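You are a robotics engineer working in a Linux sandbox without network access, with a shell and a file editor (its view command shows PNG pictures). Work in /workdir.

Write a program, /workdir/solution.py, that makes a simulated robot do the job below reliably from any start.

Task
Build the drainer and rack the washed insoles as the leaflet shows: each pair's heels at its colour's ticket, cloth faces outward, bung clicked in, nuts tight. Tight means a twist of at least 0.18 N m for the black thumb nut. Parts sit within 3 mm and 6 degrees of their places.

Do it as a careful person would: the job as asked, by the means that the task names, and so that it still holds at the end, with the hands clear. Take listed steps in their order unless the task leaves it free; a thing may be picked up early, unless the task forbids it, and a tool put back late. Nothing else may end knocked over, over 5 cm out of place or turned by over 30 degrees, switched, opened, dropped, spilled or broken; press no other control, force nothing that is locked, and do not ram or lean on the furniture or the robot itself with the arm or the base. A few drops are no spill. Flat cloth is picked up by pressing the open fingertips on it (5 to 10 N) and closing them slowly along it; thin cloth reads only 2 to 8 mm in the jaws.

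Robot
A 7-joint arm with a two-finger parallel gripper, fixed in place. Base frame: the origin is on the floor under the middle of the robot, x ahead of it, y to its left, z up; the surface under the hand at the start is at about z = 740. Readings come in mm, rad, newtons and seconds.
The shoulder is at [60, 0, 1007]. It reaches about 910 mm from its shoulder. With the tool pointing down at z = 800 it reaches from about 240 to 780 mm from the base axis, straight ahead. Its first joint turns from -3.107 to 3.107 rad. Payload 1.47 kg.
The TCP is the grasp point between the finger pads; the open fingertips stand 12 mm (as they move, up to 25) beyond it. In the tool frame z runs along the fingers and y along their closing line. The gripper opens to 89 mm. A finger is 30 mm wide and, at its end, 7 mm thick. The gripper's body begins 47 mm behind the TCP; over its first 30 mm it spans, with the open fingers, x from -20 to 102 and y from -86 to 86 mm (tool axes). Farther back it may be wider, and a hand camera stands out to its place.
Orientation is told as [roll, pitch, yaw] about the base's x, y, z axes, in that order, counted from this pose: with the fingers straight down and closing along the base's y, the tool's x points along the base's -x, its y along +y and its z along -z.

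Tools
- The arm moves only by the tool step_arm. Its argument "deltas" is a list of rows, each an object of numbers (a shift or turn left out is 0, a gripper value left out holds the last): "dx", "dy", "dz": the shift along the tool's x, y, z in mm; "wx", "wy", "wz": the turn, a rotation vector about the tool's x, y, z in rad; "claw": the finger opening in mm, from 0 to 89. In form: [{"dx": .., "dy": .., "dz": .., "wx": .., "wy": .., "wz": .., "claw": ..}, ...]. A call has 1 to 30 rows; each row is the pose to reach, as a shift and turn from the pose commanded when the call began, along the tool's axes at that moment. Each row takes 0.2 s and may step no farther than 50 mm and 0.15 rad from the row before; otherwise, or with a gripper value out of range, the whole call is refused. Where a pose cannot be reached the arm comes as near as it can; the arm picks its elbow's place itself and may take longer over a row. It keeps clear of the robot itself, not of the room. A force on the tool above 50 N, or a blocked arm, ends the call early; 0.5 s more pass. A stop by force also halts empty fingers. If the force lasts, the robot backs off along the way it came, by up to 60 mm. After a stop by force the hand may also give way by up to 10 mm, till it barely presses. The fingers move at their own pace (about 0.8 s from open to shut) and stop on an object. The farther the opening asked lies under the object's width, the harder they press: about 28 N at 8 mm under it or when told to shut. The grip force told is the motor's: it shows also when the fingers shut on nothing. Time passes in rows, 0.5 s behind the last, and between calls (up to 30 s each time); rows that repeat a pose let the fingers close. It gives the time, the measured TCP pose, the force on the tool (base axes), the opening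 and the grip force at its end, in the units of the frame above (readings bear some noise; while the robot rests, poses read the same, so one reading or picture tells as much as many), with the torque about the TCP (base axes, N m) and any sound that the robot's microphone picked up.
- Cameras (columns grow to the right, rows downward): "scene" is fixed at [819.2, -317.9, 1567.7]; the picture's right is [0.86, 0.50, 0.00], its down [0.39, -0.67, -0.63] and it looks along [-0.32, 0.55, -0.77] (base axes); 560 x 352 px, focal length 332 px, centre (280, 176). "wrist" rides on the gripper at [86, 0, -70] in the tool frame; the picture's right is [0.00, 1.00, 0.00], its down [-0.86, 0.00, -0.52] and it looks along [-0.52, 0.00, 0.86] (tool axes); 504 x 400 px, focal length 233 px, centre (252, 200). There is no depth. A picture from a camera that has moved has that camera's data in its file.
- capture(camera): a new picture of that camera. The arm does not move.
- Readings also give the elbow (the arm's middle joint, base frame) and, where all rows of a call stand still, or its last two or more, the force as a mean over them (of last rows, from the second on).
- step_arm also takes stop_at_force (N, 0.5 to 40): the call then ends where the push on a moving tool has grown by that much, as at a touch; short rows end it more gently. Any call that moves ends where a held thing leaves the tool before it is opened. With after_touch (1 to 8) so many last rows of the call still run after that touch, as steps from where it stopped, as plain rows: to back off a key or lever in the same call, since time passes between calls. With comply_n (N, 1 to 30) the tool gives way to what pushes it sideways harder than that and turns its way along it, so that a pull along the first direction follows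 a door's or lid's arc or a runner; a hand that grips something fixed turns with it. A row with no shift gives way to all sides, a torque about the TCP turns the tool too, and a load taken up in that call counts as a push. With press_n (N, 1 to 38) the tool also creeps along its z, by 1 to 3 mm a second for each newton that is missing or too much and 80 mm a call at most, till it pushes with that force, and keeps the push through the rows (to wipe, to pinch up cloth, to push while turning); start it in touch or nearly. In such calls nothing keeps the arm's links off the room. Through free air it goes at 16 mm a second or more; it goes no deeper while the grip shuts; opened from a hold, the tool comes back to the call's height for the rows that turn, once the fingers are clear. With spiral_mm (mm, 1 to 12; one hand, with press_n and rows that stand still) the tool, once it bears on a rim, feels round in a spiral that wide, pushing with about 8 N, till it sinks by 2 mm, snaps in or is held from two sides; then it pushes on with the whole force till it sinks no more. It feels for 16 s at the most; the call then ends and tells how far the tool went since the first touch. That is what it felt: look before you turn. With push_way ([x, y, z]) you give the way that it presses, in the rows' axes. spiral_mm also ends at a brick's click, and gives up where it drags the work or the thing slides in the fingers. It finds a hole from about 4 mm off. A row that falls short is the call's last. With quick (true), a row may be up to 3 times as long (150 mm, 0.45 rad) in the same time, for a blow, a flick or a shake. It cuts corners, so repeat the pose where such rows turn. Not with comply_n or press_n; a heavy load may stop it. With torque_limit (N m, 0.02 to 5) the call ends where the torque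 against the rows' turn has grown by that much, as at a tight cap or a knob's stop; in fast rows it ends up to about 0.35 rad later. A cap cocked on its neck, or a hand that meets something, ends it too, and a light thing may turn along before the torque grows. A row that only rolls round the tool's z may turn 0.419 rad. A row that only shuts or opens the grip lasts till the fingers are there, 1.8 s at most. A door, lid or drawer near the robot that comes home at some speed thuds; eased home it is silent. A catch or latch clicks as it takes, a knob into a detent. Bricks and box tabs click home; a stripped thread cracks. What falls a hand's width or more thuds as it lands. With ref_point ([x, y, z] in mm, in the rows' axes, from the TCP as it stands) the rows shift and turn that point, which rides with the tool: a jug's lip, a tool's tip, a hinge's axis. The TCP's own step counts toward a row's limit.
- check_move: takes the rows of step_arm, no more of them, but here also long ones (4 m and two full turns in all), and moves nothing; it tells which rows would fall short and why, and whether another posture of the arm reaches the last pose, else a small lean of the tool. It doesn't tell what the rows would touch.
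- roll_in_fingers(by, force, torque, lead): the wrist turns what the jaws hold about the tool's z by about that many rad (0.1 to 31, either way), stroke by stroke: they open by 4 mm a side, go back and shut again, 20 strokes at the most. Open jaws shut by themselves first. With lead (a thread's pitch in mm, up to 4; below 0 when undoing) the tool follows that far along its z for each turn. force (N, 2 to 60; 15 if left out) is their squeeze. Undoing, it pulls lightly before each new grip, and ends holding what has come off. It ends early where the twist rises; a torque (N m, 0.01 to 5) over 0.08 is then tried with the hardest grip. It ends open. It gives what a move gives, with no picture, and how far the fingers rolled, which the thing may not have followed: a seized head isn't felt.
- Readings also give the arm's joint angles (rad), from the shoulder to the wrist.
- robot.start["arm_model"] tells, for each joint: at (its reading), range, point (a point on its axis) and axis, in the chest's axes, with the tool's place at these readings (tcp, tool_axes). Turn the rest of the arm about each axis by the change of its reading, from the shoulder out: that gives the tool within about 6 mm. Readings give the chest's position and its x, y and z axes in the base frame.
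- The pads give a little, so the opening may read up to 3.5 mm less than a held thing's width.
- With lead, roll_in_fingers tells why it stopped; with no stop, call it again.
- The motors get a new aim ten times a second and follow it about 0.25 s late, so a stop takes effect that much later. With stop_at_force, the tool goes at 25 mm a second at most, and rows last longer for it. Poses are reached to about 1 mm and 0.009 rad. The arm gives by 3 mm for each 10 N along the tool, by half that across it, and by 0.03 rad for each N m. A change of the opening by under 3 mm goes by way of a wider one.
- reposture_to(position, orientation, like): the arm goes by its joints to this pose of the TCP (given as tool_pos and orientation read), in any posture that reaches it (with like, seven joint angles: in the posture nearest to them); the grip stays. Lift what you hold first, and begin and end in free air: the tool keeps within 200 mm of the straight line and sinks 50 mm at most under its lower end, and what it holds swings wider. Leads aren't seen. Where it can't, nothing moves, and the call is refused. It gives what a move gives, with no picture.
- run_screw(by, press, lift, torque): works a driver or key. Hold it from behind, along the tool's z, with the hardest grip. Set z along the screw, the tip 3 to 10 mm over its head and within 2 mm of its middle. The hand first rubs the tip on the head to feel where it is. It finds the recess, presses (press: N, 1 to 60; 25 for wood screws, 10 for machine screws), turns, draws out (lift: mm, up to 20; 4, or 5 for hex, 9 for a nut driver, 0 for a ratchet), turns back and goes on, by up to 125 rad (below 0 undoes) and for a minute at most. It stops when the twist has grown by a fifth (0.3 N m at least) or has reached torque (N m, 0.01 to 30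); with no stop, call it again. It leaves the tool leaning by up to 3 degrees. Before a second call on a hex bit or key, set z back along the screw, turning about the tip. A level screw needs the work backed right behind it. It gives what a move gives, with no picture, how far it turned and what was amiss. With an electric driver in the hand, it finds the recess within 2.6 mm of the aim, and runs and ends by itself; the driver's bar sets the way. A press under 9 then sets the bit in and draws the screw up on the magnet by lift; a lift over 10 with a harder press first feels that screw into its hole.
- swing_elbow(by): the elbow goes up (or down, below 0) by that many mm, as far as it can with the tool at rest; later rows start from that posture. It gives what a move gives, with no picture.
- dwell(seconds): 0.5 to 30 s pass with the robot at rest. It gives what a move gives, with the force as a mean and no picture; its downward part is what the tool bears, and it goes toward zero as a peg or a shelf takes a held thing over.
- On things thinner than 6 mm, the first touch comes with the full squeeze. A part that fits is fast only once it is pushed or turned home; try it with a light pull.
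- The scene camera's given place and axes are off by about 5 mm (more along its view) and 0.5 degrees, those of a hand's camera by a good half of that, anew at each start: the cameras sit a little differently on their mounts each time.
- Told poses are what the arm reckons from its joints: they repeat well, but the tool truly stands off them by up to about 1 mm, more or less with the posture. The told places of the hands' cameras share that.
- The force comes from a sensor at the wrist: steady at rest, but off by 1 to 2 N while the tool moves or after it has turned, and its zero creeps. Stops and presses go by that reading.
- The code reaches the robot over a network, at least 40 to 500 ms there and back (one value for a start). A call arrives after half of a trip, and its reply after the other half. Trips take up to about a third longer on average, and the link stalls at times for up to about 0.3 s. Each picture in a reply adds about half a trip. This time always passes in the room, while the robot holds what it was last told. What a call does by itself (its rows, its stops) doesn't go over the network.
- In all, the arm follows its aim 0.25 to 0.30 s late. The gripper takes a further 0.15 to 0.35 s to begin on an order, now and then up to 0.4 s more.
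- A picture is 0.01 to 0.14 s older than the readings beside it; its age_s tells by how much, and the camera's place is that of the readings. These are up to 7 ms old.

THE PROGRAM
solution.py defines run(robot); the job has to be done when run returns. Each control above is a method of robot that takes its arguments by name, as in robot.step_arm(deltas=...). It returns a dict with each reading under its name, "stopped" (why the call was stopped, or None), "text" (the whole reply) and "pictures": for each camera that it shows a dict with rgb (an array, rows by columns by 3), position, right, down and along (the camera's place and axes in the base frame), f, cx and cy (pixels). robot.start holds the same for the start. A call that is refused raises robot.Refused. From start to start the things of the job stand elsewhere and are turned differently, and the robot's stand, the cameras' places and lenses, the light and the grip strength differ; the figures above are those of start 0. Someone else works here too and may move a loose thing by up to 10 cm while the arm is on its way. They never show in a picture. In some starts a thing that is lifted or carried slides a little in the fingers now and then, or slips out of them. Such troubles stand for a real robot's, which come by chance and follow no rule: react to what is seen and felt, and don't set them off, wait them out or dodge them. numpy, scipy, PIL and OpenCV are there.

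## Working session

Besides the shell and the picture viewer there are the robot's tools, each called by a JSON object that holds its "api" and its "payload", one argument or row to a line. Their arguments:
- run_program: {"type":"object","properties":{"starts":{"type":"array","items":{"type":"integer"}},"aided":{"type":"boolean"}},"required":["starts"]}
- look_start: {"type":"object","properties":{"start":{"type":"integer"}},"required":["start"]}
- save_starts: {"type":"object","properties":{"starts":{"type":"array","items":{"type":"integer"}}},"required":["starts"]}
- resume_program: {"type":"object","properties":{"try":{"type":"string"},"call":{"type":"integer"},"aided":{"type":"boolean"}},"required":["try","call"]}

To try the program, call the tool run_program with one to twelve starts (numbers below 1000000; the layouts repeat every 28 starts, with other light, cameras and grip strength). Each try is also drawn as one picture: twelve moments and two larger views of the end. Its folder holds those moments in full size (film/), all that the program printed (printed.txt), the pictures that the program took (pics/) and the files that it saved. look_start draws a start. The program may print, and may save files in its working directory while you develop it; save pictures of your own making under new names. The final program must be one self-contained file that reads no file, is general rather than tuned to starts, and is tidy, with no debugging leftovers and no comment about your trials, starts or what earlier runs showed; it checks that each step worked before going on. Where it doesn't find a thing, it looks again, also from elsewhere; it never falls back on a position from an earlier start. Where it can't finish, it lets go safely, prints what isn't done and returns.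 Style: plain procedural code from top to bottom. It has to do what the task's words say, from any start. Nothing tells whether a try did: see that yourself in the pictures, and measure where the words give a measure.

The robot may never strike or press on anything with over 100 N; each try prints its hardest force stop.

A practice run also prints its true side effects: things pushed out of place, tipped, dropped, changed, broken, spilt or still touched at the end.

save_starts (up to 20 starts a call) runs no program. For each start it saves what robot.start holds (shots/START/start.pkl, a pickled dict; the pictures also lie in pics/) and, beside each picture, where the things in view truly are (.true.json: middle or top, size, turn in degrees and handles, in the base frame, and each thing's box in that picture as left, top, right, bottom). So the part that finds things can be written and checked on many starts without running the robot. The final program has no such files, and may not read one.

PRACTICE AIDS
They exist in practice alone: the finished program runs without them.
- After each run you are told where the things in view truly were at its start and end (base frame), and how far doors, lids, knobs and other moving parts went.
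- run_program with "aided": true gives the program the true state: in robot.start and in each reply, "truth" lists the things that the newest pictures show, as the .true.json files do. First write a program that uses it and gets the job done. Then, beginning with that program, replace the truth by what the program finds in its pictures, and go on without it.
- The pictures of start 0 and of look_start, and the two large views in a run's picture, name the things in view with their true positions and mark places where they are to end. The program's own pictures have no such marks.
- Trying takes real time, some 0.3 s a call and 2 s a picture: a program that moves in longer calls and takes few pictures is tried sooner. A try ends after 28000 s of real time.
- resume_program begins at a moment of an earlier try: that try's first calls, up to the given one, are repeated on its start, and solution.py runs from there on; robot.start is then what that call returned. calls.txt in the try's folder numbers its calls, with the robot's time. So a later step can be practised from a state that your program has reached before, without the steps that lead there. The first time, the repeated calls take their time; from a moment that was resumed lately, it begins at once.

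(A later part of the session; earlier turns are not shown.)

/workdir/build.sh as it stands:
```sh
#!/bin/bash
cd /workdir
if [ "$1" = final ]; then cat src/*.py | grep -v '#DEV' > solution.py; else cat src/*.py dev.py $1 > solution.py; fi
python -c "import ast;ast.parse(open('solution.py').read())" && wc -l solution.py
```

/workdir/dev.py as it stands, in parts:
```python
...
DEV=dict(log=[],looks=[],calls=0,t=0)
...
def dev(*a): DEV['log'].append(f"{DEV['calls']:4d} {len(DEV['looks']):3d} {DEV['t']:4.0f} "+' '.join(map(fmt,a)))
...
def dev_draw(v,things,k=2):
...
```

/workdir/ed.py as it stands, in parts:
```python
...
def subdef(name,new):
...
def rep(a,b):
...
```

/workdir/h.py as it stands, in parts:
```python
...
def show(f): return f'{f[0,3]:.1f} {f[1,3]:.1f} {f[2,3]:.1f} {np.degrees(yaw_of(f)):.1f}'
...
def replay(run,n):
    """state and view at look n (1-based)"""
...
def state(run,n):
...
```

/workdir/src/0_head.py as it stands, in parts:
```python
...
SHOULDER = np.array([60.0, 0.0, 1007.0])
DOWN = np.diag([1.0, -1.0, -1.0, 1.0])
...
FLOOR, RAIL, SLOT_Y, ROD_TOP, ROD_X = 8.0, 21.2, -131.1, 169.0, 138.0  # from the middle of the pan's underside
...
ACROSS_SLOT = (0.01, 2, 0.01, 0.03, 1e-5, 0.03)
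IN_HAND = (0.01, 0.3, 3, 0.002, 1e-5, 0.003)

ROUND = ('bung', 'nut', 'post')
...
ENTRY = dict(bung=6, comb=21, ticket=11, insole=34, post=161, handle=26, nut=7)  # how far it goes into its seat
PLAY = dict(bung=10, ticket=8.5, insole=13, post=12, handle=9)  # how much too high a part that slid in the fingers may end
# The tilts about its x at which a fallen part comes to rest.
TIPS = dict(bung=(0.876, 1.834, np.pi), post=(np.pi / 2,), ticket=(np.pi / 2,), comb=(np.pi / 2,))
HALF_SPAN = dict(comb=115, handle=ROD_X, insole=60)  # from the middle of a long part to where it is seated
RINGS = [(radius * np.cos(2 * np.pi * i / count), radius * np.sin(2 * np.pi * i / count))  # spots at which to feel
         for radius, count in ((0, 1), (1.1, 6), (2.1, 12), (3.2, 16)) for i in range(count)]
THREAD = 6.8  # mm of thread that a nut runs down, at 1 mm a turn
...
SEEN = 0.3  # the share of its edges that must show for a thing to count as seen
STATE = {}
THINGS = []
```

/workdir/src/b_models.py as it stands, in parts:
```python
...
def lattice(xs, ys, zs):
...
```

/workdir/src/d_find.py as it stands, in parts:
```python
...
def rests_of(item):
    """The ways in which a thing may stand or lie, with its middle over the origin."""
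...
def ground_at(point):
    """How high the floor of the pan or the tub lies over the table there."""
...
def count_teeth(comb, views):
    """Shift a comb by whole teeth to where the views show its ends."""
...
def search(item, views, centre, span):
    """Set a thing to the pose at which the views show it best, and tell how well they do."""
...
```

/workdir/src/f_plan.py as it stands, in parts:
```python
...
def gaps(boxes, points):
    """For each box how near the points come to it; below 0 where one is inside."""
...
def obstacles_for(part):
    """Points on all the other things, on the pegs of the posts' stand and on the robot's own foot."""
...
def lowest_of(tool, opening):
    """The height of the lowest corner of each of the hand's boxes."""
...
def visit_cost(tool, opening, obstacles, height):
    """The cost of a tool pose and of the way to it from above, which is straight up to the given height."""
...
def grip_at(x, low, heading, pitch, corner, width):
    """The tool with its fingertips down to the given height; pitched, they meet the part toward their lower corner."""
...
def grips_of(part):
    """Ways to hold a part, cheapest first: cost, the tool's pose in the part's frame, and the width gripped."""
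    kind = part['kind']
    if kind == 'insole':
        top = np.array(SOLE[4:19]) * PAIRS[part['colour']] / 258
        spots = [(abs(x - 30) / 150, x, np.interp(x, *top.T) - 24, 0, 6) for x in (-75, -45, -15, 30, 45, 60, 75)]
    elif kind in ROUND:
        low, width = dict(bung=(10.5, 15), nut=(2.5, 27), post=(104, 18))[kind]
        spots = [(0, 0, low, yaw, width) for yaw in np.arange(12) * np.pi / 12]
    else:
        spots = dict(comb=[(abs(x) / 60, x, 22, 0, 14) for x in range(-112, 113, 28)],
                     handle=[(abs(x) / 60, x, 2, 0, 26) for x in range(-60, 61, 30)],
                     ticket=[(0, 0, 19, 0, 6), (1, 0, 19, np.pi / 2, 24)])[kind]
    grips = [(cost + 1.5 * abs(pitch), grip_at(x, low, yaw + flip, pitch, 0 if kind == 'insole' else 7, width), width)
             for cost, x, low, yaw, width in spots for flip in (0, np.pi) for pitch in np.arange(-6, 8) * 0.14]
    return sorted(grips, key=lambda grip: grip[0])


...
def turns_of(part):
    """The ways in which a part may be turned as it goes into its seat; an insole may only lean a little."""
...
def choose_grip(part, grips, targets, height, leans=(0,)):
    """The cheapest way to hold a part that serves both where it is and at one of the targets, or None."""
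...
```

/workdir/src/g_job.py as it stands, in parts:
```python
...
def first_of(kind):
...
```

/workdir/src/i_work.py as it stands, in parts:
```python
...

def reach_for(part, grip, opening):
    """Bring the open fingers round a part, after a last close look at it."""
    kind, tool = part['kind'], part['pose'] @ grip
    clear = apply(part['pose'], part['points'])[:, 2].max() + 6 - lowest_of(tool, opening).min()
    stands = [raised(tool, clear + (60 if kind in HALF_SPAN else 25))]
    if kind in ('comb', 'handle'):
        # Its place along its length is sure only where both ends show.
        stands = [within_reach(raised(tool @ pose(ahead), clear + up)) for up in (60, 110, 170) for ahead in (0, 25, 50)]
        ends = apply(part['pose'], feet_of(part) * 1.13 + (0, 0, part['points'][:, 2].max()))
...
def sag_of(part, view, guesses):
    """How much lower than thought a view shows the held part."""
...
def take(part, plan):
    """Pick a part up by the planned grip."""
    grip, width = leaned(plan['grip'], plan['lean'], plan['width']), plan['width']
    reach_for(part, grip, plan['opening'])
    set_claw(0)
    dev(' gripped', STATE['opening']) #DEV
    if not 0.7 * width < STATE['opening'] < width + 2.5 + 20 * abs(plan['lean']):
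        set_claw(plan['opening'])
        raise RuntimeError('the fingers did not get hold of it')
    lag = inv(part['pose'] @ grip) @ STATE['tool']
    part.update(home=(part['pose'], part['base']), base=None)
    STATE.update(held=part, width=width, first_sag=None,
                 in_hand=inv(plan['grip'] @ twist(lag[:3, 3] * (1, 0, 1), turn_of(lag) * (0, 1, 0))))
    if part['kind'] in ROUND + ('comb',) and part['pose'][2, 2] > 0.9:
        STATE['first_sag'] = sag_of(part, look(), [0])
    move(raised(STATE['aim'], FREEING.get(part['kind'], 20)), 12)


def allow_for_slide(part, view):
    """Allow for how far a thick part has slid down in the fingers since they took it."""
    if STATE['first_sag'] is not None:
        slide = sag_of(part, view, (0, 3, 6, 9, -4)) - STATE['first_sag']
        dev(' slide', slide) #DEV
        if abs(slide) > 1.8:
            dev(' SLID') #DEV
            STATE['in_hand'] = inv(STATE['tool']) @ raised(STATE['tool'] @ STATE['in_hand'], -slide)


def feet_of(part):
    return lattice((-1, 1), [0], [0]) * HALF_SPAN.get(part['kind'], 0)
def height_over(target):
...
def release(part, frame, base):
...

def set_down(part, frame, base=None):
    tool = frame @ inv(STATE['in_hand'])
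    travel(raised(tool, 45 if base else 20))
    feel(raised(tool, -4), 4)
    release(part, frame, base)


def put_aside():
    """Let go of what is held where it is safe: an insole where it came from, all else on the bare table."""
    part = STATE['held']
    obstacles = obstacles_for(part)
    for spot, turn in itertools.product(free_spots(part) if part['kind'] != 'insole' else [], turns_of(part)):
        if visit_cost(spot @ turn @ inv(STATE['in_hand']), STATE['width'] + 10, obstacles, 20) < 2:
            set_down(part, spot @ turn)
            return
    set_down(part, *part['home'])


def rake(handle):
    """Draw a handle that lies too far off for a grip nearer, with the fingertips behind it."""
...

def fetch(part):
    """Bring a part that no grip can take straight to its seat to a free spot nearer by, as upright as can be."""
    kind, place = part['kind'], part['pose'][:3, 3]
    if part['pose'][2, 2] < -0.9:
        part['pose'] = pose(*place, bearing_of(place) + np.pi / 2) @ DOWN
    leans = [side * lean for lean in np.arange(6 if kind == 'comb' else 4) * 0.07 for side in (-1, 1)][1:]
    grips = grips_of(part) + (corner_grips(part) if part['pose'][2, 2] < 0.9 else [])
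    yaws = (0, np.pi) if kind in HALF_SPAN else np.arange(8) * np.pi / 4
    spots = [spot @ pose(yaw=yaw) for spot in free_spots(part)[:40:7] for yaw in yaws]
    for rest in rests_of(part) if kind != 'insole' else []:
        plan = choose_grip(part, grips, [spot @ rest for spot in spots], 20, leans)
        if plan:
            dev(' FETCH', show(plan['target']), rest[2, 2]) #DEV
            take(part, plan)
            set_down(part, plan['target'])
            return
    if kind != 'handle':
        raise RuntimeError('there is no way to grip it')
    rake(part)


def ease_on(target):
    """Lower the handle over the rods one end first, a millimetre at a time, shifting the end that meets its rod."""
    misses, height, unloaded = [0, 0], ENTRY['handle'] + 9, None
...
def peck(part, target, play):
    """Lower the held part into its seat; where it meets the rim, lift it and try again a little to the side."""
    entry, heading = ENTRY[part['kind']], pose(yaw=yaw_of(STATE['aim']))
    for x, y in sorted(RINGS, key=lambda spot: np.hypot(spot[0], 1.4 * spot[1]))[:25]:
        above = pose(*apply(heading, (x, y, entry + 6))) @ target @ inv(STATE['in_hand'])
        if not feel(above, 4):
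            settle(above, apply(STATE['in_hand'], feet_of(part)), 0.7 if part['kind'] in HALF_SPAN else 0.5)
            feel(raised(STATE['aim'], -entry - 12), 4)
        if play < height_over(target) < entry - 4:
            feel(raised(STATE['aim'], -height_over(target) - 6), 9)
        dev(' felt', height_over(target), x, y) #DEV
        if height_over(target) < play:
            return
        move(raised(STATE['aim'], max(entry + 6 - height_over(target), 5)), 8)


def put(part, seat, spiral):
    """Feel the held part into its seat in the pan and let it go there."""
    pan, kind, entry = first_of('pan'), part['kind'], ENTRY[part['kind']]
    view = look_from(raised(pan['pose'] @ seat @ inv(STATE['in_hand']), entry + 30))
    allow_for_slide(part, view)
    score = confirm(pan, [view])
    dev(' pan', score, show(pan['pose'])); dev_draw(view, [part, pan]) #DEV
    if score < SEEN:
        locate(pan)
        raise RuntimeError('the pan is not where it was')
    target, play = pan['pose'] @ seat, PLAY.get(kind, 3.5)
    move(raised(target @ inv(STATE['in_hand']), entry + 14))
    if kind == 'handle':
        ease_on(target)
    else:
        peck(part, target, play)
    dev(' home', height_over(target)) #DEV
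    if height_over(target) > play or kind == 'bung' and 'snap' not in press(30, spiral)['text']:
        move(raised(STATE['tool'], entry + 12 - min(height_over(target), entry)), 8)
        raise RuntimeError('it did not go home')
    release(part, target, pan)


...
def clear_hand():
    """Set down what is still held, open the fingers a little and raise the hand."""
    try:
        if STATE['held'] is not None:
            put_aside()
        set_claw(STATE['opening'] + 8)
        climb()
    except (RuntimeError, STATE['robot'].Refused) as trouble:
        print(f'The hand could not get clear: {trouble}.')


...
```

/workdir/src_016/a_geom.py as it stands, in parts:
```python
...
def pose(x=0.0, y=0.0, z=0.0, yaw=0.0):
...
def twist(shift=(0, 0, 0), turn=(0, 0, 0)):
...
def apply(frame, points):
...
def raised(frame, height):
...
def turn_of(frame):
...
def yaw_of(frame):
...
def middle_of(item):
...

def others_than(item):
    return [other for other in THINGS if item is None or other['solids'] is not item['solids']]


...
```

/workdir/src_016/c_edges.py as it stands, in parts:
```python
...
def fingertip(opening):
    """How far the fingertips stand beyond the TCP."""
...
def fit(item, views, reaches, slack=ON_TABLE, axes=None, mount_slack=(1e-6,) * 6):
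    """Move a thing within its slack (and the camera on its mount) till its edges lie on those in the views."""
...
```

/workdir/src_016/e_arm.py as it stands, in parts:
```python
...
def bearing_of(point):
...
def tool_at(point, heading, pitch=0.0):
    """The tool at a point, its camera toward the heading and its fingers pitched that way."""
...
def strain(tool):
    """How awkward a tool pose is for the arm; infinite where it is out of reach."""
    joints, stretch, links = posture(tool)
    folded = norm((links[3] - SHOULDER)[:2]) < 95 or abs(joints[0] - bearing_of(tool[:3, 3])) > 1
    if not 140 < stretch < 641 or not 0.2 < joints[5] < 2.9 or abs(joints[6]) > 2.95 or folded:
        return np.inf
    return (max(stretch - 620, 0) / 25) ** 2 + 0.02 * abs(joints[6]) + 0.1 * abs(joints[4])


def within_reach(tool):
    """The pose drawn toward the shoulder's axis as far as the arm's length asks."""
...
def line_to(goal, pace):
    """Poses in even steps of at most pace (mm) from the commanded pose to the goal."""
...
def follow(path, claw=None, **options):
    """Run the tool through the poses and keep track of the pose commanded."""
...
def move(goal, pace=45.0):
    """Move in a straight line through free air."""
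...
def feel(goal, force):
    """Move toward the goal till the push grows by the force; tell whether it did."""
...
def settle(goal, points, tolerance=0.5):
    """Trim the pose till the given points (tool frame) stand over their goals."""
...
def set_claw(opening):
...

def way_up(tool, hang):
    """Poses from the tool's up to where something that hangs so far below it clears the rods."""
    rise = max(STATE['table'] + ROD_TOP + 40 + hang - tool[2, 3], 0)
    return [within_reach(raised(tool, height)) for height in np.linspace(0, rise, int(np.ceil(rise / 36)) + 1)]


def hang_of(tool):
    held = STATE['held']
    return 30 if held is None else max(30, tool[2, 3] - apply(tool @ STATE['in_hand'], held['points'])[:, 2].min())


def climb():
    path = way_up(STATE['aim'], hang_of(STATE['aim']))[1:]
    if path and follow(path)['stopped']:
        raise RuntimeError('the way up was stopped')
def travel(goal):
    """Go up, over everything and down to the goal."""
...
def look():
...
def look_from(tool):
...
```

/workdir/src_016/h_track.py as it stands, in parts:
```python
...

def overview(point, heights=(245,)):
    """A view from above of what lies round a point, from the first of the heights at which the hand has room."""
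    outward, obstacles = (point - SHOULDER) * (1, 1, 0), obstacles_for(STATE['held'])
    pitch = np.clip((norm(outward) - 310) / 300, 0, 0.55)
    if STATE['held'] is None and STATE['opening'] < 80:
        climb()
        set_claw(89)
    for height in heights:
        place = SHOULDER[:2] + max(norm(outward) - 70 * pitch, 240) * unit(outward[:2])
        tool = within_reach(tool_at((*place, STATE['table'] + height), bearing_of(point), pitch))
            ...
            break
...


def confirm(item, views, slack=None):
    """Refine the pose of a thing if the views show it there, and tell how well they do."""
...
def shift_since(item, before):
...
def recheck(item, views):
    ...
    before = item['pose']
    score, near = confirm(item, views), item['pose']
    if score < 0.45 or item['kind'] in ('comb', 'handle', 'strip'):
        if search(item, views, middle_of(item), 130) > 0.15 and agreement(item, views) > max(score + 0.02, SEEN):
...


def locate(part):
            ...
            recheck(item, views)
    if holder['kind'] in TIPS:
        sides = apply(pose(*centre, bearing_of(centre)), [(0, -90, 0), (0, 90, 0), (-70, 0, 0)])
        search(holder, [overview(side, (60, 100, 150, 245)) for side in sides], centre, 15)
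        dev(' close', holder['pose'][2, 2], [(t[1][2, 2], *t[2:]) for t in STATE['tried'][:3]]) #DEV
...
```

View /workdir/v/a.png

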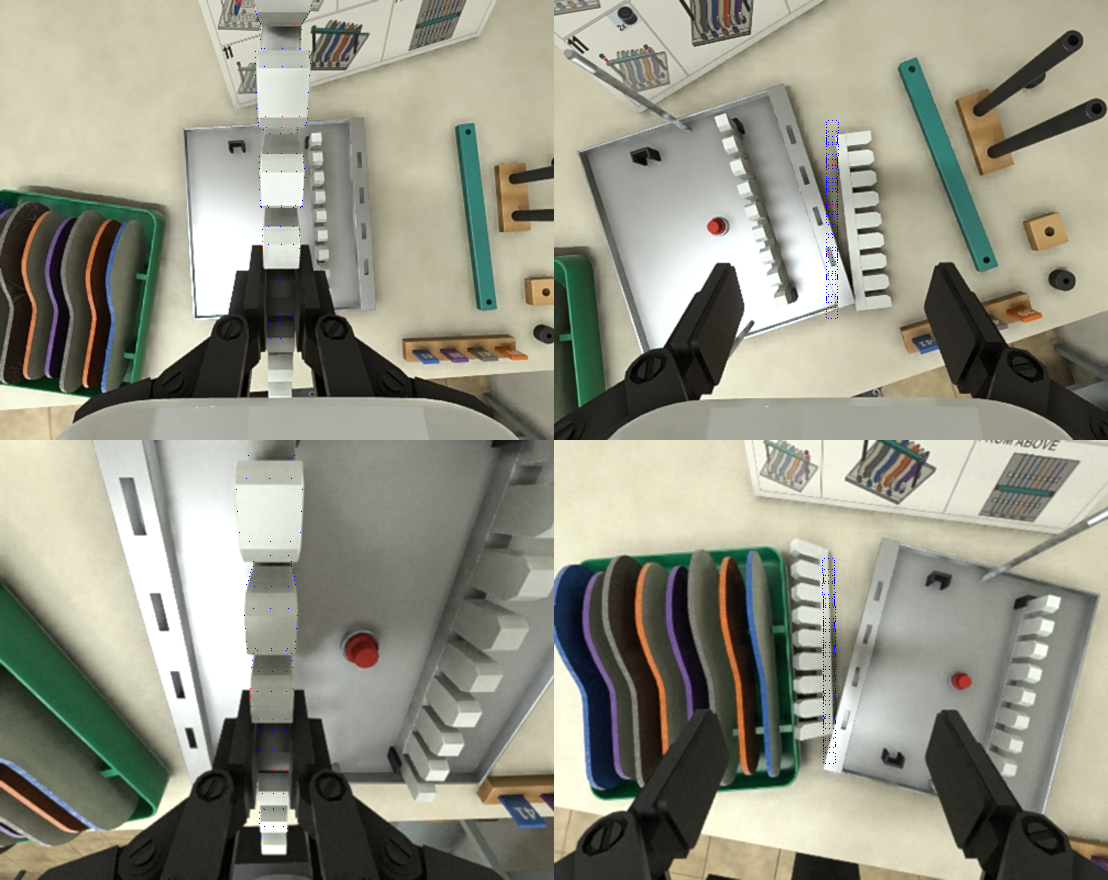

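```bash
cd /workdir && cat > e1.py <<'E'
from ed import *
subdef('free_spots','''
def free_spots(part, rest):
    """Poses for a part at rest on the bare table, spread out between the other things, the roomiest first."""
    obstacles, points, spots, spread = obstacles_for(part), apply(rest, part['points']), [], []
    bounds = np.array([[(*points.min(0)[:2], -9), (*points.max(0)[:2], 999)]])
    corners = lattice(*bounds[0].T[:2], [0])
    for radius, bearing, yaw in lattice(range(360, 641, 40), STATE['ahead'] + np.arange(-1.2, 1.2, 0.05), np.arange(6)):
        frame = pose(*SHOULDER[:2], STATE['table'], bearing) @ pose(radius, yaw=yaw * np.pi / 6)
        inland = min(cv2.pointPolygonTest(STATE['spread'], (x, y), True) for x, y, _ in apply(frame, corners))
        if inland > 5 and not ground_at(frame[:3, 3]):
            room = gaps(bounds, apply(inv(frame), obstacles))[0]
            if room > 14:
                spots.append((min(room, 60) - norm(frame[:2, 3] - part['pose'][:2, 3]) / 30, frame))
    for _, frame in sorted(spots, key=lambda spot: -spot[0]):
        if len(spread) < 8 and all(norm(frame[:3, 3] - other[:3, 3]) > 50 for other in spread):
            spread.append(frame)
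    return [frame @ turn @ rest for frame in spread for turn in spins_for(part, rest)]
''')
rep('''def free_spots(part, rest):''','''def spins_for(part, rest):
    """The turns about the upright with which a part at rest takes up about the same room."""
    count = 2 if np.ptp(apply(rest, part['points'])[:, :2], axis=0).max() > 60 else 8
    return [pose(yaw=2 * np.pi * i / count) for i in range(count)]


def free_spots(part, rest):''')
subdef('corner_grips','''
def fallen_grips(part):
    """Ways to hold a fallen part that leave room to turn it up: a comb by its edges, others by a corner of the pads."""
    if part['kind'] == 'comb':
        return [(abs(x) / 30 + abs(pitch - 0.56), twist((0, 0, 24), (-np.pi / 2, 0, 0)) @ grip_at(x, -5, flip, pitch, 7, 48), 48)
                for x in (0, -28, 28) for flip in (0, np.pi) for pitch in np.arange(5) * 0.14]
    z, corner, depth, width = dict(bung=(7.5, 7, 3, 22), post=(115, 10, 4.5, 18), ticket=(30, 13.5, 1.2, 24))[part['kind']]
    return [(1, tool_at((0, 0, z), heading, pitch) @ pose(side * corner, 0, depth - fingertip(width)), width)
            for heading in (-np.pi / 2, np.pi / 2) for side in (-1, 1) for pitch in np.arange(-44, 45) * 0.07]
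''')
rep('''    grips = [(cost + 1.5 * abs(pitch), grip_at(x, low, yaw + flip, pitch, 0 if kind == 'insole' else 7, width), width)
             for cost, x, low, yaw, width in spots for flip in (0, np.pi) for pitch in np.arange(-6, 8) * 0.14]
''','''    pitches = 0.14 * (np.arange(-2, 6) if kind in HALF_SPAN else np.arange(-6, 8))
    grips = [(cost + 1.5 * abs(pitch), grip_at(x, low, yaw + flip, pitch, 0 if kind == 'insole' else 7, width), width)
             for cost, x, low, yaw, width in spots for flip in (0, np.pi) for pitch in pitches]
''')
rep("return (max(stretch - 620, 0) / 25) ** 2 + 0.02 * abs(joints[6]) + 0.1 * abs(joints[4])",
    "return (max(stretch - 620, 0) / 25) ** 2 + 0.02 * abs(joints[6]) + 0.1 * abs(joints[4]) + max(tool[2, 2] + 0.5, 0)")
subdef('way_up','''
def way_up(tool, hang):
    """Poses from the tool's up to where something that hangs so far below it clears the rods and a comb on end."""
    tops = [STATE['table'] + ROD_TOP] + [item['pose'][2, 3] + 120 for item in others_than(STATE['held']) if on_end(item)]
    rise = max(max(tops) + 40 + hang - tool[2, 3], 0)
    return [within_reach(raised(tool, height)) for height in np.linspace(0, rise, int(np.ceil(rise / 36)) + 1)]
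''')
subdef('hang_of','''
def hang_of(tool):
    """How far the hand and what it holds reach below the TCP."""
    lowest = lowest_of(tool, 20).min() - 5
    if STATE['held'] is not None:
        lowest = min(lowest, apply(tool @ STATE['in_hand'], STATE['held']['points'])[:, 2].min())
    return tool[2, 3] - lowest
''')
rep('''def others_than(item):''','''def on_end(item):
    return item['kind'] == 'comb' and abs(item['pose'][2, 0]) > 0.9


def others_than(item):''')
rep("def overview(point, heights=(245,)):","def overview(point, heights=(245, 330)):")
rep("(60, 100, 150, 245)) for side","(60, 100, 150, 245, 330)) for side")
rep("    if holder['kind'] in TIPS:\n","    if holder['kind'] in ('bung', 'post', 'ticket'):\n")
rep("if score < 0.45 or item['kind'] in ('comb', 'handle', 'strip'):","if score < 0.45 or item['kind'] in ('comb', 'handle', 'strip') and not on_end(item):")
subdef('reach_for','''
def close_look(part, tool, opening):
    """A view of a part from above the pose at which the tool will grip it."""
    stands = [raised(tool, 60 if part['kind'] in HALF_SPAN else 25)]
    if part['kind'] in ('comb', 'handle'):
        # Its place along its length is sure only where both ends show.
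        stands = [within_reach(raised(tool @ pose(ahead), up)) for up in (60, 110, 170) for ahead in (0, 25, 50)]
        ends = apply(part['pose'], feet_of(part) * 1.13 + (0, 0, part['points'][:, 2].max()))
        obstacles = obstacles_for(None)
        stands = [stand for stand in stands if visit_cost(stand, opening, obstacles, 0) < np.inf
                  and all(-0.82 < y / z < 0.68 for _, y, z in apply(inv(stand @ STATE['mount']), ends))] + stands[6:7]
    return look_from(stands[0])


def reach_for(part, grip, opening):
    """Bring the open fingers round a part, after a last close look at it."""
    kind, before = part['kind'], part['pose']
    clear = apply(before, part['points'])[:, 2].max() + 6 - lowest_of(before @ grip, opening)[:4].min()
    climb()
    set_claw(opening)
    if on_end(part):
        travel(within_reach(raised(before @ grip, clear)))
    else:
        view = close_look(part, raised(before @ grip, clear), opening)
        score = confirm(part, [view], dict(insole=ACROSS_SLOT, handle=(30, 30, 1, 1e-5, 1e-5, 0.3)).get(kind))
        dev(' seen', score, (inv(before) @ part['pose'])[:3, 3]); dev_draw(view, [part]) #DEV
        if score < SEEN:
            part['base'] = None
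            raise RuntimeError('it is not where it was')
        if kind == 'comb':
            count_teeth(part, [view])
        part['pose'] = raised(part['pose'], before[2, 3] - part['pose'][2, 3])
    tool = part['pose'] @ grip
    move(raised(tool, clear))
    if feel(tool, 6) and STATE['tool'][2, 3] > tool[2, 3] + 2:
        raise RuntimeError('the fingers met something')
    settle(tool, [(0, 0, 15)], 0.6)
''')
subdef('sag_of','''
def seen_in_hand(part, view, guesses):
    """The pose in the tool's frame at which a view shows the held part."""
    pads, tried = pose(*apply(STATE['tool'], (0, 0, 12)), yaw_of(STATE['tool'])), []
    thought = STATE['tool'] @ STATE['in_hand']
    for guess in guesses:
        part['pose'] = pose(*pads[:3, :3] @ guess) @ thought
        score = fit(part, [view], (5, 3, 2), IN_HAND[part['kind']], pads)
        tried.append((score - 0.004 * shift_since(part, thought), inv(STATE['tool']) @ part['pose']))
    return max(tried, key=lambda entry: entry[0])[1]
''')
rep("IN_HAND = (0.01, 0.3, 3, 0.002, 1e-5, 0.003)","""IN_HAND = dict(comb=(4, 0.4, 4, 0.003, 0.03, 0.004), post=(4, 0.4, 4, 0.003, 0.01, 0.004),
               handle=(4, 0.4, 4, 0.003, 0.03, 0.004))""")
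rep("STATE.update(held=part, width=width, first_sag=None,","STATE.update(held=part, width=width, first_seen=None,")
rep('''    if part['kind'] in ROUND + ('comb',) and part['pose'][2, 2] > 0.9:
        STATE['first_sag'] = sag_of(part, look(), [0])
''','''    if part['kind'] in IN_HAND and part['pose'][2, 2] > 0.9 and not plan['lean']:
        STATE['first_seen'] = seen_in_hand(part, look(), [(0, 0, 0)])
''')
subdef('allow_for_slide','''
def allow_for_slide(part, view):
    """Allow for how a long, thick part has slid in the fingers since they took it."""
    if STATE['first_seen'] is not None:
        seen = seen_in_hand(part, view, lattice((0, -4, 4), [0], (0, -4, -8)))
        slide = norm(apply(seen, part['points']) - apply(STATE['first_seen'], part['points']), axis=1).max()
        dev(' slide', slide, (seen - STATE['first_seen'])[:3, 3], np.degrees(turn_of(seen @ inv(STATE['first_seen']))[1])) #DEV
        if slide > (0.8 if part['kind'] == 'comb' else 2):
            dev(' SLID') #DEV
            STATE.update(in_hand=seen @ inv(STATE['first_seen']) @ STATE['in_hand'], first_seen=seen)
''')
rep("PLAY = dict(bung=10, ticket=8.5, insole=13, post=12, handle=9)  # how much too high a part that slid in the fingers may end",
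    "# How much too high the hand may stop when a part that slid in the fingers is home.\nPLAY = dict(bung=13, comb=4, ticket=8, insole=31, post=12, handle=9, nut=4.5)")
rep("PLAY.get(kind, 3.5)","PLAY[kind]")
rep("for x, y in sorted(RINGS, key=lambda spot: np.hypot(spot[0], 1.4 * spot[1]))[:25]:",
    "for x, y in sorted(RINGS, key=lambda spot: np.hypot(spot[0], 1.8 * spot[1]))[:1 if part['kind'] == 'insole' else 29]:")
rep("((0, 1), (1.1, 6), (2.1, 12), (3.2, 16))","((0, 1), (1.1, 6), (2.1, 12), (3.2, 16), (4.3, 22))")
subdef('set_down','''
def set_down(part, frame, base=None):
    tool = frame @ inv(STATE['in_hand'])
    travel(raised(tool, 60 if base else 25))
    if not feel(raised(tool, 8), 4):
        settle(raised(tool, 8), apply(STATE['in_hand'], feet_of(part)), 0.8)
        feel(raised(STATE['aim'], -14), 3)
    dev(' set down', height_over(frame)) #DEV
    release(part, frame, base)
''')
subdef('put_aside','''
def put_aside():
    """Let go of what is held where it is safe: an insole where it came from, all else on the bare table."""
    part = STATE['held']
    obstacles = obstacles_for(part)
    for spot in free_spots(part, np.eye(4)) if part['kind'] != 'insole' else []:
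        if visit_cost(spot @ inv(STATE['in_hand']), STATE['width'] + 10, obstacles, 25) < 2:
            set_down(part, spot)
            return
    set_down(part, *part['home'])
''')
subdef('fetch','''
def fetch(part):
    """Bring a part that no grip can take straight to its seat to a free spot nearer by, as upright as can be."""
    kind, place, rests = part['kind'], part['pose'][:3, 3], rests_of(part)
    if part['pose'][2, 2] < -0.9:
        part['pose'] = pose(*place, bearing_of(place) + np.pi / 2) @ DOWN
    if kind == 'comb':
        # A comb on its side is stood on end, where its faces can be gripped.
        rests[1:1] = [twist((0, 0, 119), (0, np.pi / 2, 0)) @ pose(0, 0, -24, flip) for flip in (0, np.pi)]
    fallen = part['pose'][2, 2] < 0.9
    leans = sorted(0.07 * np.arange(-5, 6), key=abs)[:1 if fallen else 11 if kind == 'comb' else 7]
    grips = grips_of(part) + (fallen_grips(part) if fallen else [])
    for rest in rests if kind != 'insole' else []:
        plan = choose_grip(part, grips, free_spots(part, rest), 25 + rest[2, 3], leans)
        if plan:
            dev(' FETCH', show(plan['target']), rest[2, 2], (plan['target'] @ plan['grip'])[:3, 2]) #DEV
            take(part, plan)
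            set_down(part, plan['target'])
            return
    if kind != 'handle':
        raise RuntimeError('there is no way to grip it')
    rake(part)
''')
rep('''        set_claw(STATE['opening'] + 8)
        climb()
''','''        set_claw(STATE['opening'] + 8)
        follow(way_up(STATE['aim'], 130))
''')
E
python e1.py; cat > t11.py <<'E'
exec(open('h.py').read())
def take(p,plan): print('TAKE',(p['pose']@plan['grip'])[:3,2],DEV['log'][-2:])
def set_down(p,f): p['pose']=f
v=replay('017_start9',37);state('017_start9',37);c=[t for t in THINGS if t['kind']=='comb' and t['base'] is None][0];search(c,[v],middle_of(c),130)
pan=first_of('pan')
def go(c,seat):
  for i in range(3):
    t=time.time()
    plan=choose_grip(c,grips_of(c),[pan['pose']@seat@t for t in turns_of(c)],35)
    if plan: take(c,plan);break
    try: fetch(c)
    except RuntimeError as e: print(e);break
    print(time.time()-t)
go(c,pose(0,-60,8));c['pose']=pan['pose']@pose(0,-60,8)
for k,seat in (('ticket',pose(-84,SLOT_Y,10)),('post',pose(ROD_X,0,8))):
  for yaw in (0,1,2,3,4,5):
    p=first_of(k);p['base']=None;p['pose']=pose(570,170,740,yaw)@rests_of(p)[1];print(k,yaw);DEV['log'][:]=[];go(p,seat)
    if k=='post' and yaw>1: break
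  p['pose']=pose(570,170,0)
E
timeout 550 python t11.py | sed 's/   0   0    0  //g' | cut -c1-200
```

```text
there is no way to grip it
ticket 0
TAKE [-0.    0.03 -1.  ] ['plan 0.97 ([ 0. 24.46 17.25] -1.54 0.00)', 'FETCH 653.0 288.2 743.1 -78.6 0.00 [ 0.03 0.01 -1. ]']
9.783782958984375
TAKE [-0.24 -0.05 -0.97] ['plan 0.94 ([ 0. 26.65 37.15] -1.32 0.00)', 'FETCH 653.0 288.2 743.1 -78.6 0.00 [-0.24 -0.05 -0.97]']
4.751905202865601
TAKE [-0.24 -0.05 -0.97] ['plan 0.94 ([ 0. 26.65 37.15] -1.32 0.00)', 'FETCH 653.0 288.2 743.1 -78.6 0.00 [-0.24 -0.05 -0.97]']
4.941014289855957
ticket 1
TAKE [ 0.03 -0.02 -1.  ] ['plan 1.18 ([-0. 23.51 15.57] 1.53 0.00)', 'FETCH 613.8 280.3 743.1 101.4 0.00 [ 0.04 0.01 -1. ]']
4.026316404342651
TAKE [-0.17 -0.03 -0.99] ['plan 0.94 ([-0. 26. 20.79] 1.40 0.00)', 'FETCH 613.8 280.3 743.1 101.4 0.00 [-0.17 -0.03 -0.99]']
3.5580458641052246
TAKE [-0.17 -0.03 -0.99] ['plan 0.94 ([-0. 26. 20.79] 1.40 0.00)', 'FETCH 613.8 280.3 743.1 101.4 0.00 [-0.17 -0.03 -0.99]']
3.527583360671997
ticket 2
TAKE [-0.34 -0.15 -0.93] ['plan 0.99 ([-0. 27.35 26.41] 1.19 0.00)', 'FETCH 598.3 223.2 743.1 143.5 0.00 [-0.22 -0.3 -0.93]']
3.8815181255340576
TAKE [-0.18 -0.25 -0.95] ['plan 0.98 ([-0. 27.04 24.5 ] 1.26 0.00)', 'FETCH 590.4 236.4 743.1 98.5 0.00 [-0.3 -0.05 -0.95]']
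4.818605899810791
TAKE [-0.3  -0.05 -0.95] ['plan 0.95 ([-0. 27.04 24.5 ] 1.26 0.00)', 'FETCH 590.4 236.4 743.1 98.5 0.00 [-0.3 -0.05 -0.95]']
3.321514844894409
ticket 3
TAKE [-0.02 -0.17 -0.99] ['plan 1.00 ([-0. 26. 20.79] 1.40 0.00)', 'FETCH 613.8 280.3 743.1 101.4 0.00 [-0.17 -0.03 -0.99]']
6.376239061355591
TAKE [-0.17 -0.03 -0.99] ['plan 0.94 ([-0. 26. 20.79] 1.40 0.00)', 'FETCH 613.8 280.3 743.1 101.4 0.00 [-0.17 -0.03 -0.99]']
3.2584922313690186
TAKE [-0.17 -0.03 -0.99] ['plan 0.94 ([-0. 26. 20.79] 1.40 0.00)', 'FETCH 613.8 280.3 743.1 101.4 0.00 [-0.17 -0.03 -0.99]']
3.4434521198272705
ticket 4
TAKE [-0.08  0.07 -0.99] ['plan 0.98 ([ 0. 25.39 40.8 ] -1.46 0.00)', 'FETCH 653.0 288.2 743.1 -78.6 0.00 [-0.11 -0.02 -0.99]']
6.016888618469238
TAKE [-0.24 -0.05 -0.97] ['plan 0.94 ([ 0. 26.65 37.15] -1.32 0.00)', 'FETCH 653.0 288.2 743.1 -78.6 0.00 [-0.24 -0.05 -0.97]']
4.796000957489014
TAKE [-0.24 -0.05 -0.97] ['plan 0.94 ([ 0. 26.65 37.15] -1.32 0.00)', 'FETCH 653.0 288.2 743.1 -78.6 0.00 [-0.24 -0.05 -0.97]']
4.774052858352661
ticket 5
TAKE [-0.36 -0.11 -0.93] ['plan 0.97 ([ 0. 27.38 33.36] -1.18 0.00)', 'FETCH 630.0 242.3 743.1 -81.5 0.00 [-0.38 -0.06 -0.93]']
2.5608863830566406
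TAKE [-0.38 -0.06 -0.93] ['plan 0.99 ([ 0. 27.38 33.36] -1.18 0.00)', 'FETCH 630.0 242.3 743.1 -81.5 0.00 [-0.38 -0.06 -0.93]']
3.4637627601623535
TAKE [-0.38 -0.06 -0.93] ['plan 0.99 ([ 0. 27.38 33.36] -1.18 0.00)', 'FETCH 630.0 242.3 743.1 -81.5 0.00 [-0.38 -0.06 -0.93]']
3.4796340465545654
post 0
there is no way to grip it
post 1
there is no way to grip it
post 2
TAKE [-0.34 -0.15 -0.93] ['plan 1.42 ([ -0. 23.21 113.52] 1.19 0.00)', 'FETCH 163.0 386.5 740.1 30.1 1.00 [ 0.47 -0.8 -0.37]']
5.420548677444458
TAKE [ 0.  0. -1.] ['FETCH 163.0 386.5 740.1 30.1 1.00 [ 0.47 -0.8 -0.37]', 'plan 0.23 ([ 0. 0. 129.5] 0.00 0)']
```

```bash
cd /workdir && cat > x3.py <<'E'
def survey():
    STATE['ahead']=0
    P=np.array([450,-490,740.]);b=bearing_of(P)
    climb();set_claw(24)
    for heading,pitch in [(b,p) for p in (0.7,0.8,0.9,1.0,1.1,1.2)]+[(b+np.pi/2,p) for p in (-0.5,-0.6,-0.7,-0.8,-0.9,-1.05)]:
        t=tool_at(P,heading,pitch);t=raised(t,740-lowest_of(t,24).min())
        travel(raised(t,15));hit=feel(raised(t,-35),2.5)
        print('%.2f'%pitch,hit,(lowest_of(STATE['tool'],24)-740)[[0,6,7,8]].round(1))
        move(raised(STATE['aim'],30))
    H=pose(556,-264,752)
    for x,pitch,op in ((0,0,0),(0,0.7,0),(100,0.7,0)):
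        climb();set_claw(op)
        t=H@tool_at((x,0,0),-np.pi/2,pitch)@pose(15 if pitch else 0,0,-fingertip(op))
        travel(raised(t,15));feel(raised(t,-5),4)
        r=follow(line_to(pose(0,12,0)@STATE['aim'],3));print(STATE['force'])
        move(raised(STATE['aim'],30))
        tr=STATE['robot'].capture(camera='scene')['truth'];h=[q for q in tr if 'carrying' in q['name']]
        print(h and (h[0]['centre'],h[0]['yaw']));H=pose(*h[0]['centre'][:2],752) if h else pose(0,12,0)@H
    raise RuntimeError('end')
E
./build.sh x3.py
```

```text
1581 solution.py
```

{"api": "run_program", "payload": {
  "starts": [17],
  "aided": true
}}

```text
start 17: the program ran to its end; ended at 161 s after 87 calls; force stops 0; side effects: none; picture: runs/018_start17/film.png
truly, at the start (base frame, mm): drainer pan middle [512.0, 65.0, 824.0], turned -90.0 degrees; slotted comb middle [558.0, -133.0, 764.0], turned -4.0 degrees; slotted comb middle [608.0, -205.0, 764.0], turned 172.0 degrees; washed grey insole middle [488.0, 341.0, 792.0], turned -89.0 degrees; washed grey insole middle [486.0, 425.0, 792.0], turned -89.0 degrees; grey ticket middle [315.0, -191.0, 764.0], turned -97.0 degrees; washed blue insole middle [489.0, 285.0, 791.0], turned -89.0 degrees; washed blue insole middle [485.0, 481.0, 791.0], turned -89.0 degrees; blue ticket middle [326.0, -104.0, 764.0], turned -97.0 degrees; washed orange insole middle [487.0, 397.0, 789.0], turned -89.0 degrees; washed orange insole middle [488.0, 313.0, 789.0], turned -89.0 degrees; orange ticket middle [309.0, -235.0, 764.0], turned -97.0 degrees; washed purple insole middle [486.0, 453.0, 788.0], turned -89.0 degrees; washed purple insole middle [487.0, 369.0, 788.0], turned -89.0 degrees;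 purple ticket middle [321.0, -147.0, 764.0], turned -97.0 degrees; carrying handle middle [556.0, -264.0, 746.0], turned -1.0 degrees
truly, at the end (base frame, mm): drainer pan middle [512.0, 65.0, 824.0], turned -90.0 degrees; slotted comb middle [558.0, -133.0, 764.0], turned -4.0 degrees; slotted comb middle [608.0, -205.0, 764.0], turned 172.0 degrees; washed grey insole middle [488.0, 341.0, 792.0], turned -89.0 degrees; washed grey insole middle [486.0, 425.0, 792.0], turned -89.0 degrees; grey ticket middle [315.0, -191.0, 764.0], turned -97.0 degrees; washed blue insole middle [489.0, 285.0, 791.0], turned -89.0 degrees; blue ticket middle [326.0, -104.0, 764.0], turned -97.0 degrees; washed orange insole middle [487.0, 397.0, 789.0], turned -89.0 degrees; washed orange insole middle [488.0, 313.0, 789.0], turned -89.0 degrees; orange ticket middle [309.0, -235.0, 764.0], turned -97.0 degrees; washed purple insole middle [487.0, 369.0, 788.0], turned -89.0 degrees; purple ticket middle [321.0, -147.0, 764.0], turned -97.0 degrees; carrying handle middle [557.0, -261.0, 746.0], turned 0.0 degrees; handle post middle [592.0, -357.0, 817.0], turned -79.0 degrees; handle post middle [651.0, -345.0, 817.0], turned -79.0 degrees
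0.70 True [ 0.5 40.9 37.9 90.3]
0.80 True [ 0.  33.8 28.5 88.3]
0.90 True [ 0.5 27.1 19.5 86.3]
1.00 True [ 0.6 20.1 10.3 83.2]
1.10 True [ 0.5 12.6  0.7 79.1]
1.20 False [25.5 30.6 16.8 99.6]
-0.50 True [ 0.1 52.6 98.9 17.4]
-0.60 True [ 0.3 47.1 98.9  5.2]
-0.70 True [ 0.3 41.  97.8 -7.3]
-0.80 True [  0.1  34.   95.4 -20.5]
-0.90 True [  6.2  33.7  98.6 -25.8]
-1.05 True [ 47.8  63.4 132.5  -0.9]
[ 0.2  0.1 -0.1]
([556.0, -263.0, 746.0], -1.0)
[-0.5  0.2  0.2]
([557.0, -262.0, 746.0], -1.0)
[-0.6 -0.3  0.3]
([557.0, -261.0, 746.0], 0.0)
Stopped: end.
Not done: the whole job.
```

```bash
cd /workdir && ls && wc -l src/*.py && cat build.sh && cat ed.py && cat h.py
```

```text
G
L
ba.py
base.py
build.sh
d6.py
dev.py
e1.py
ed.py
ex1.py
ex2.py
geo.pkl
geo.py
h.py
lf.py
mkres.py
mont.py
pics
res.py
runs
shots
solution.py
src
src_016
start0
t1.py
t10.py
t11.py
t12.py
t13.py
t14.py
t2.py
t3.py
t4.py
t5.py
t6.py
t7.py
t8.py
t9.py
u.py
v
x1.py
x2.py
x3.py
   52 src/0_head.py
  129 src/a_geom.py
  105 src/b_models.py
  132 src/c_edges.py
  175 src/d_find.py
  211 src/e_arm.py
  153 src/f_plan.py
   87 src/g_job.py
   76 src/h_track.py
  409 src/i_work.py
 1529 total
#!/bin/bash
cd /workdir
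if [ "$1" = final ]; then cat src/*.py | grep -v '#DEV' > solution.py; else cat src/*.py dev.py $1 > solution.py; fi
python -c "import ast;ast.parse(open('solution.py').read())" && wc -l solution.py
import re
def sub(f,a,b,n=1):
    f='/workdir/'+f;s=open(f).read(); assert s.count(a)>=1,(f,a); open(f,'w').write(s.replace(a,b) if n==0 else s.replace(a,b,n))
def subdef(name,new):
    import glob
    for f in glob.glob('/workdir/src/*.py'):
        s=open(f).read(); m=re.search(r'^def '+name+r'\(.*?(?=^def |^# ---|\Z)',s,re.S|re.M)
        if m: open(f,'w').write(s[:m.start()]+(new.strip('\n')+'\n\n\n' if new else '')+s[m.end():]);return
    assert 0,name
def rep(a,b):
    import glob
    hits=[f for f in glob.glob('/workdir/src/*.py') if a in open(f).read()]
    assert len(hits)==1 and open(hits[0]).read().count(a)==1,(a,hits)
    s=open(hits[0]).read();open(hits[0],'w').write(s.replace(a,b))
import pickle,time,sys,glob
for f in sorted(glob.glob('/workdir/src/*.py')): exec(compile(open(f).read(),f,'exec'))
exec(open('/workdir/dev.py').read())
from u import save,grid
np.set_printoptions(suppress=True,precision=2,linewidth=190)
def T4(R,p):
    H=np.eye(4);H[:3,:3]=Rotation.from_matrix(R).as_matrix();H[:3,3]=p;return H
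def load9(s):
    P,T=pickle.load(open(f'runs/009_start{s}/pics.pkl','rb'))
    THINGS.clear();STATE.update(table=740.,gain=np.ones(3))
    p=P[0];STATE['mount']=inv(T4(p['tR'],p['tp']))@T4(np.c_[p['right'],p['down'],p['along']],p['position'])
    return [view_of(p,T4(p['tR'],p['tp']),p['w']) for p in P],T
def draw(v,k=2,things=None):
    im=cv2.resize(np.uint8(np.clip(v['soft'],0,255)),None,fx=k,fy=k,interpolation=cv2.INTER_CUBIC)
    for t in things or THINGS:
        e=seen_edges(v,t)
        for q,c in zip(project(v,apply(t['pose'],e[0])),e[2]): cv2.circle(im,tuple(np.int32((q+.5)*k)),1 if k>1.5 else 0,(255,0,0) if norm(c)>105 else (0,0,255),-1)
    return im
def show(f): return f'{f[0,3]:.1f} {f[1,3]:.1f} {f[2,3]:.1f} {np.degrees(yaw_of(f)):.1f}'
import json,os
def replay(run,n):
    """state and view at look n (1-based)"""
    L=pickle.load(open(f'runs/{run}/looks.pkl','rb'));l=L[n-1]
    F=sorted(glob.glob(f'runs/{run}/pics/*wrist.png'),key=lambda f:int(f.split('/')[-1].split('_')[0]));f=F[n-1+len(F)-len(L)];p=json.load(open(f.replace('.png','.json')));p['rgb']=cv2.imread(f)[:,:,::-1]
    THINGS[:]=[dict(model(t['kind'],t['colour']),**t) for t in l['things']]
    for t in THINGS: t['base']=None if t['base'] is None else THINGS[t['base']]
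    STATE.update({k:l[k] for k in('tool','opening','mount','table','gain','in_hand','ahead','width')},held=THINGS[l['held'].index(True)] if any(l['held']) else None,aim=l['tool'])
    v=view_of(p,l['tool'],l['opening']);v['p']=p;return v
AM=pickle.load(open('shots/0/start.pkl','rb'))['arm_model']
def fk(q):
    T=np.eye(4)
    for a,b,p,x in zip(q,AM['at'],AM['point'],AM['axis']): T=T@pose(*p)@twist(turn=unit(np.array(x))*(a-b))@pose(*-np.array(p))
    return pose(z=1007)@T@T4(np.array(AM['tool_axes']).T,AM['tcp'])
def state(run,n):
    l=pickle.load(open(f'runs/{run}/looks.pkl','rb'))[n-1]
    THINGS[:]=[dict(model(t['kind'],t['colour']),**t) for t in l['things']]
    for t in THINGS: t['base']=None if t['base'] is None else THINGS[t['base']]
    STATE.update({k:l[k] for k in('tool','opening','mount','table','gain','in_hand','ahead','width','spread')},held=None,aim=l['tool'],arm=AM)
```

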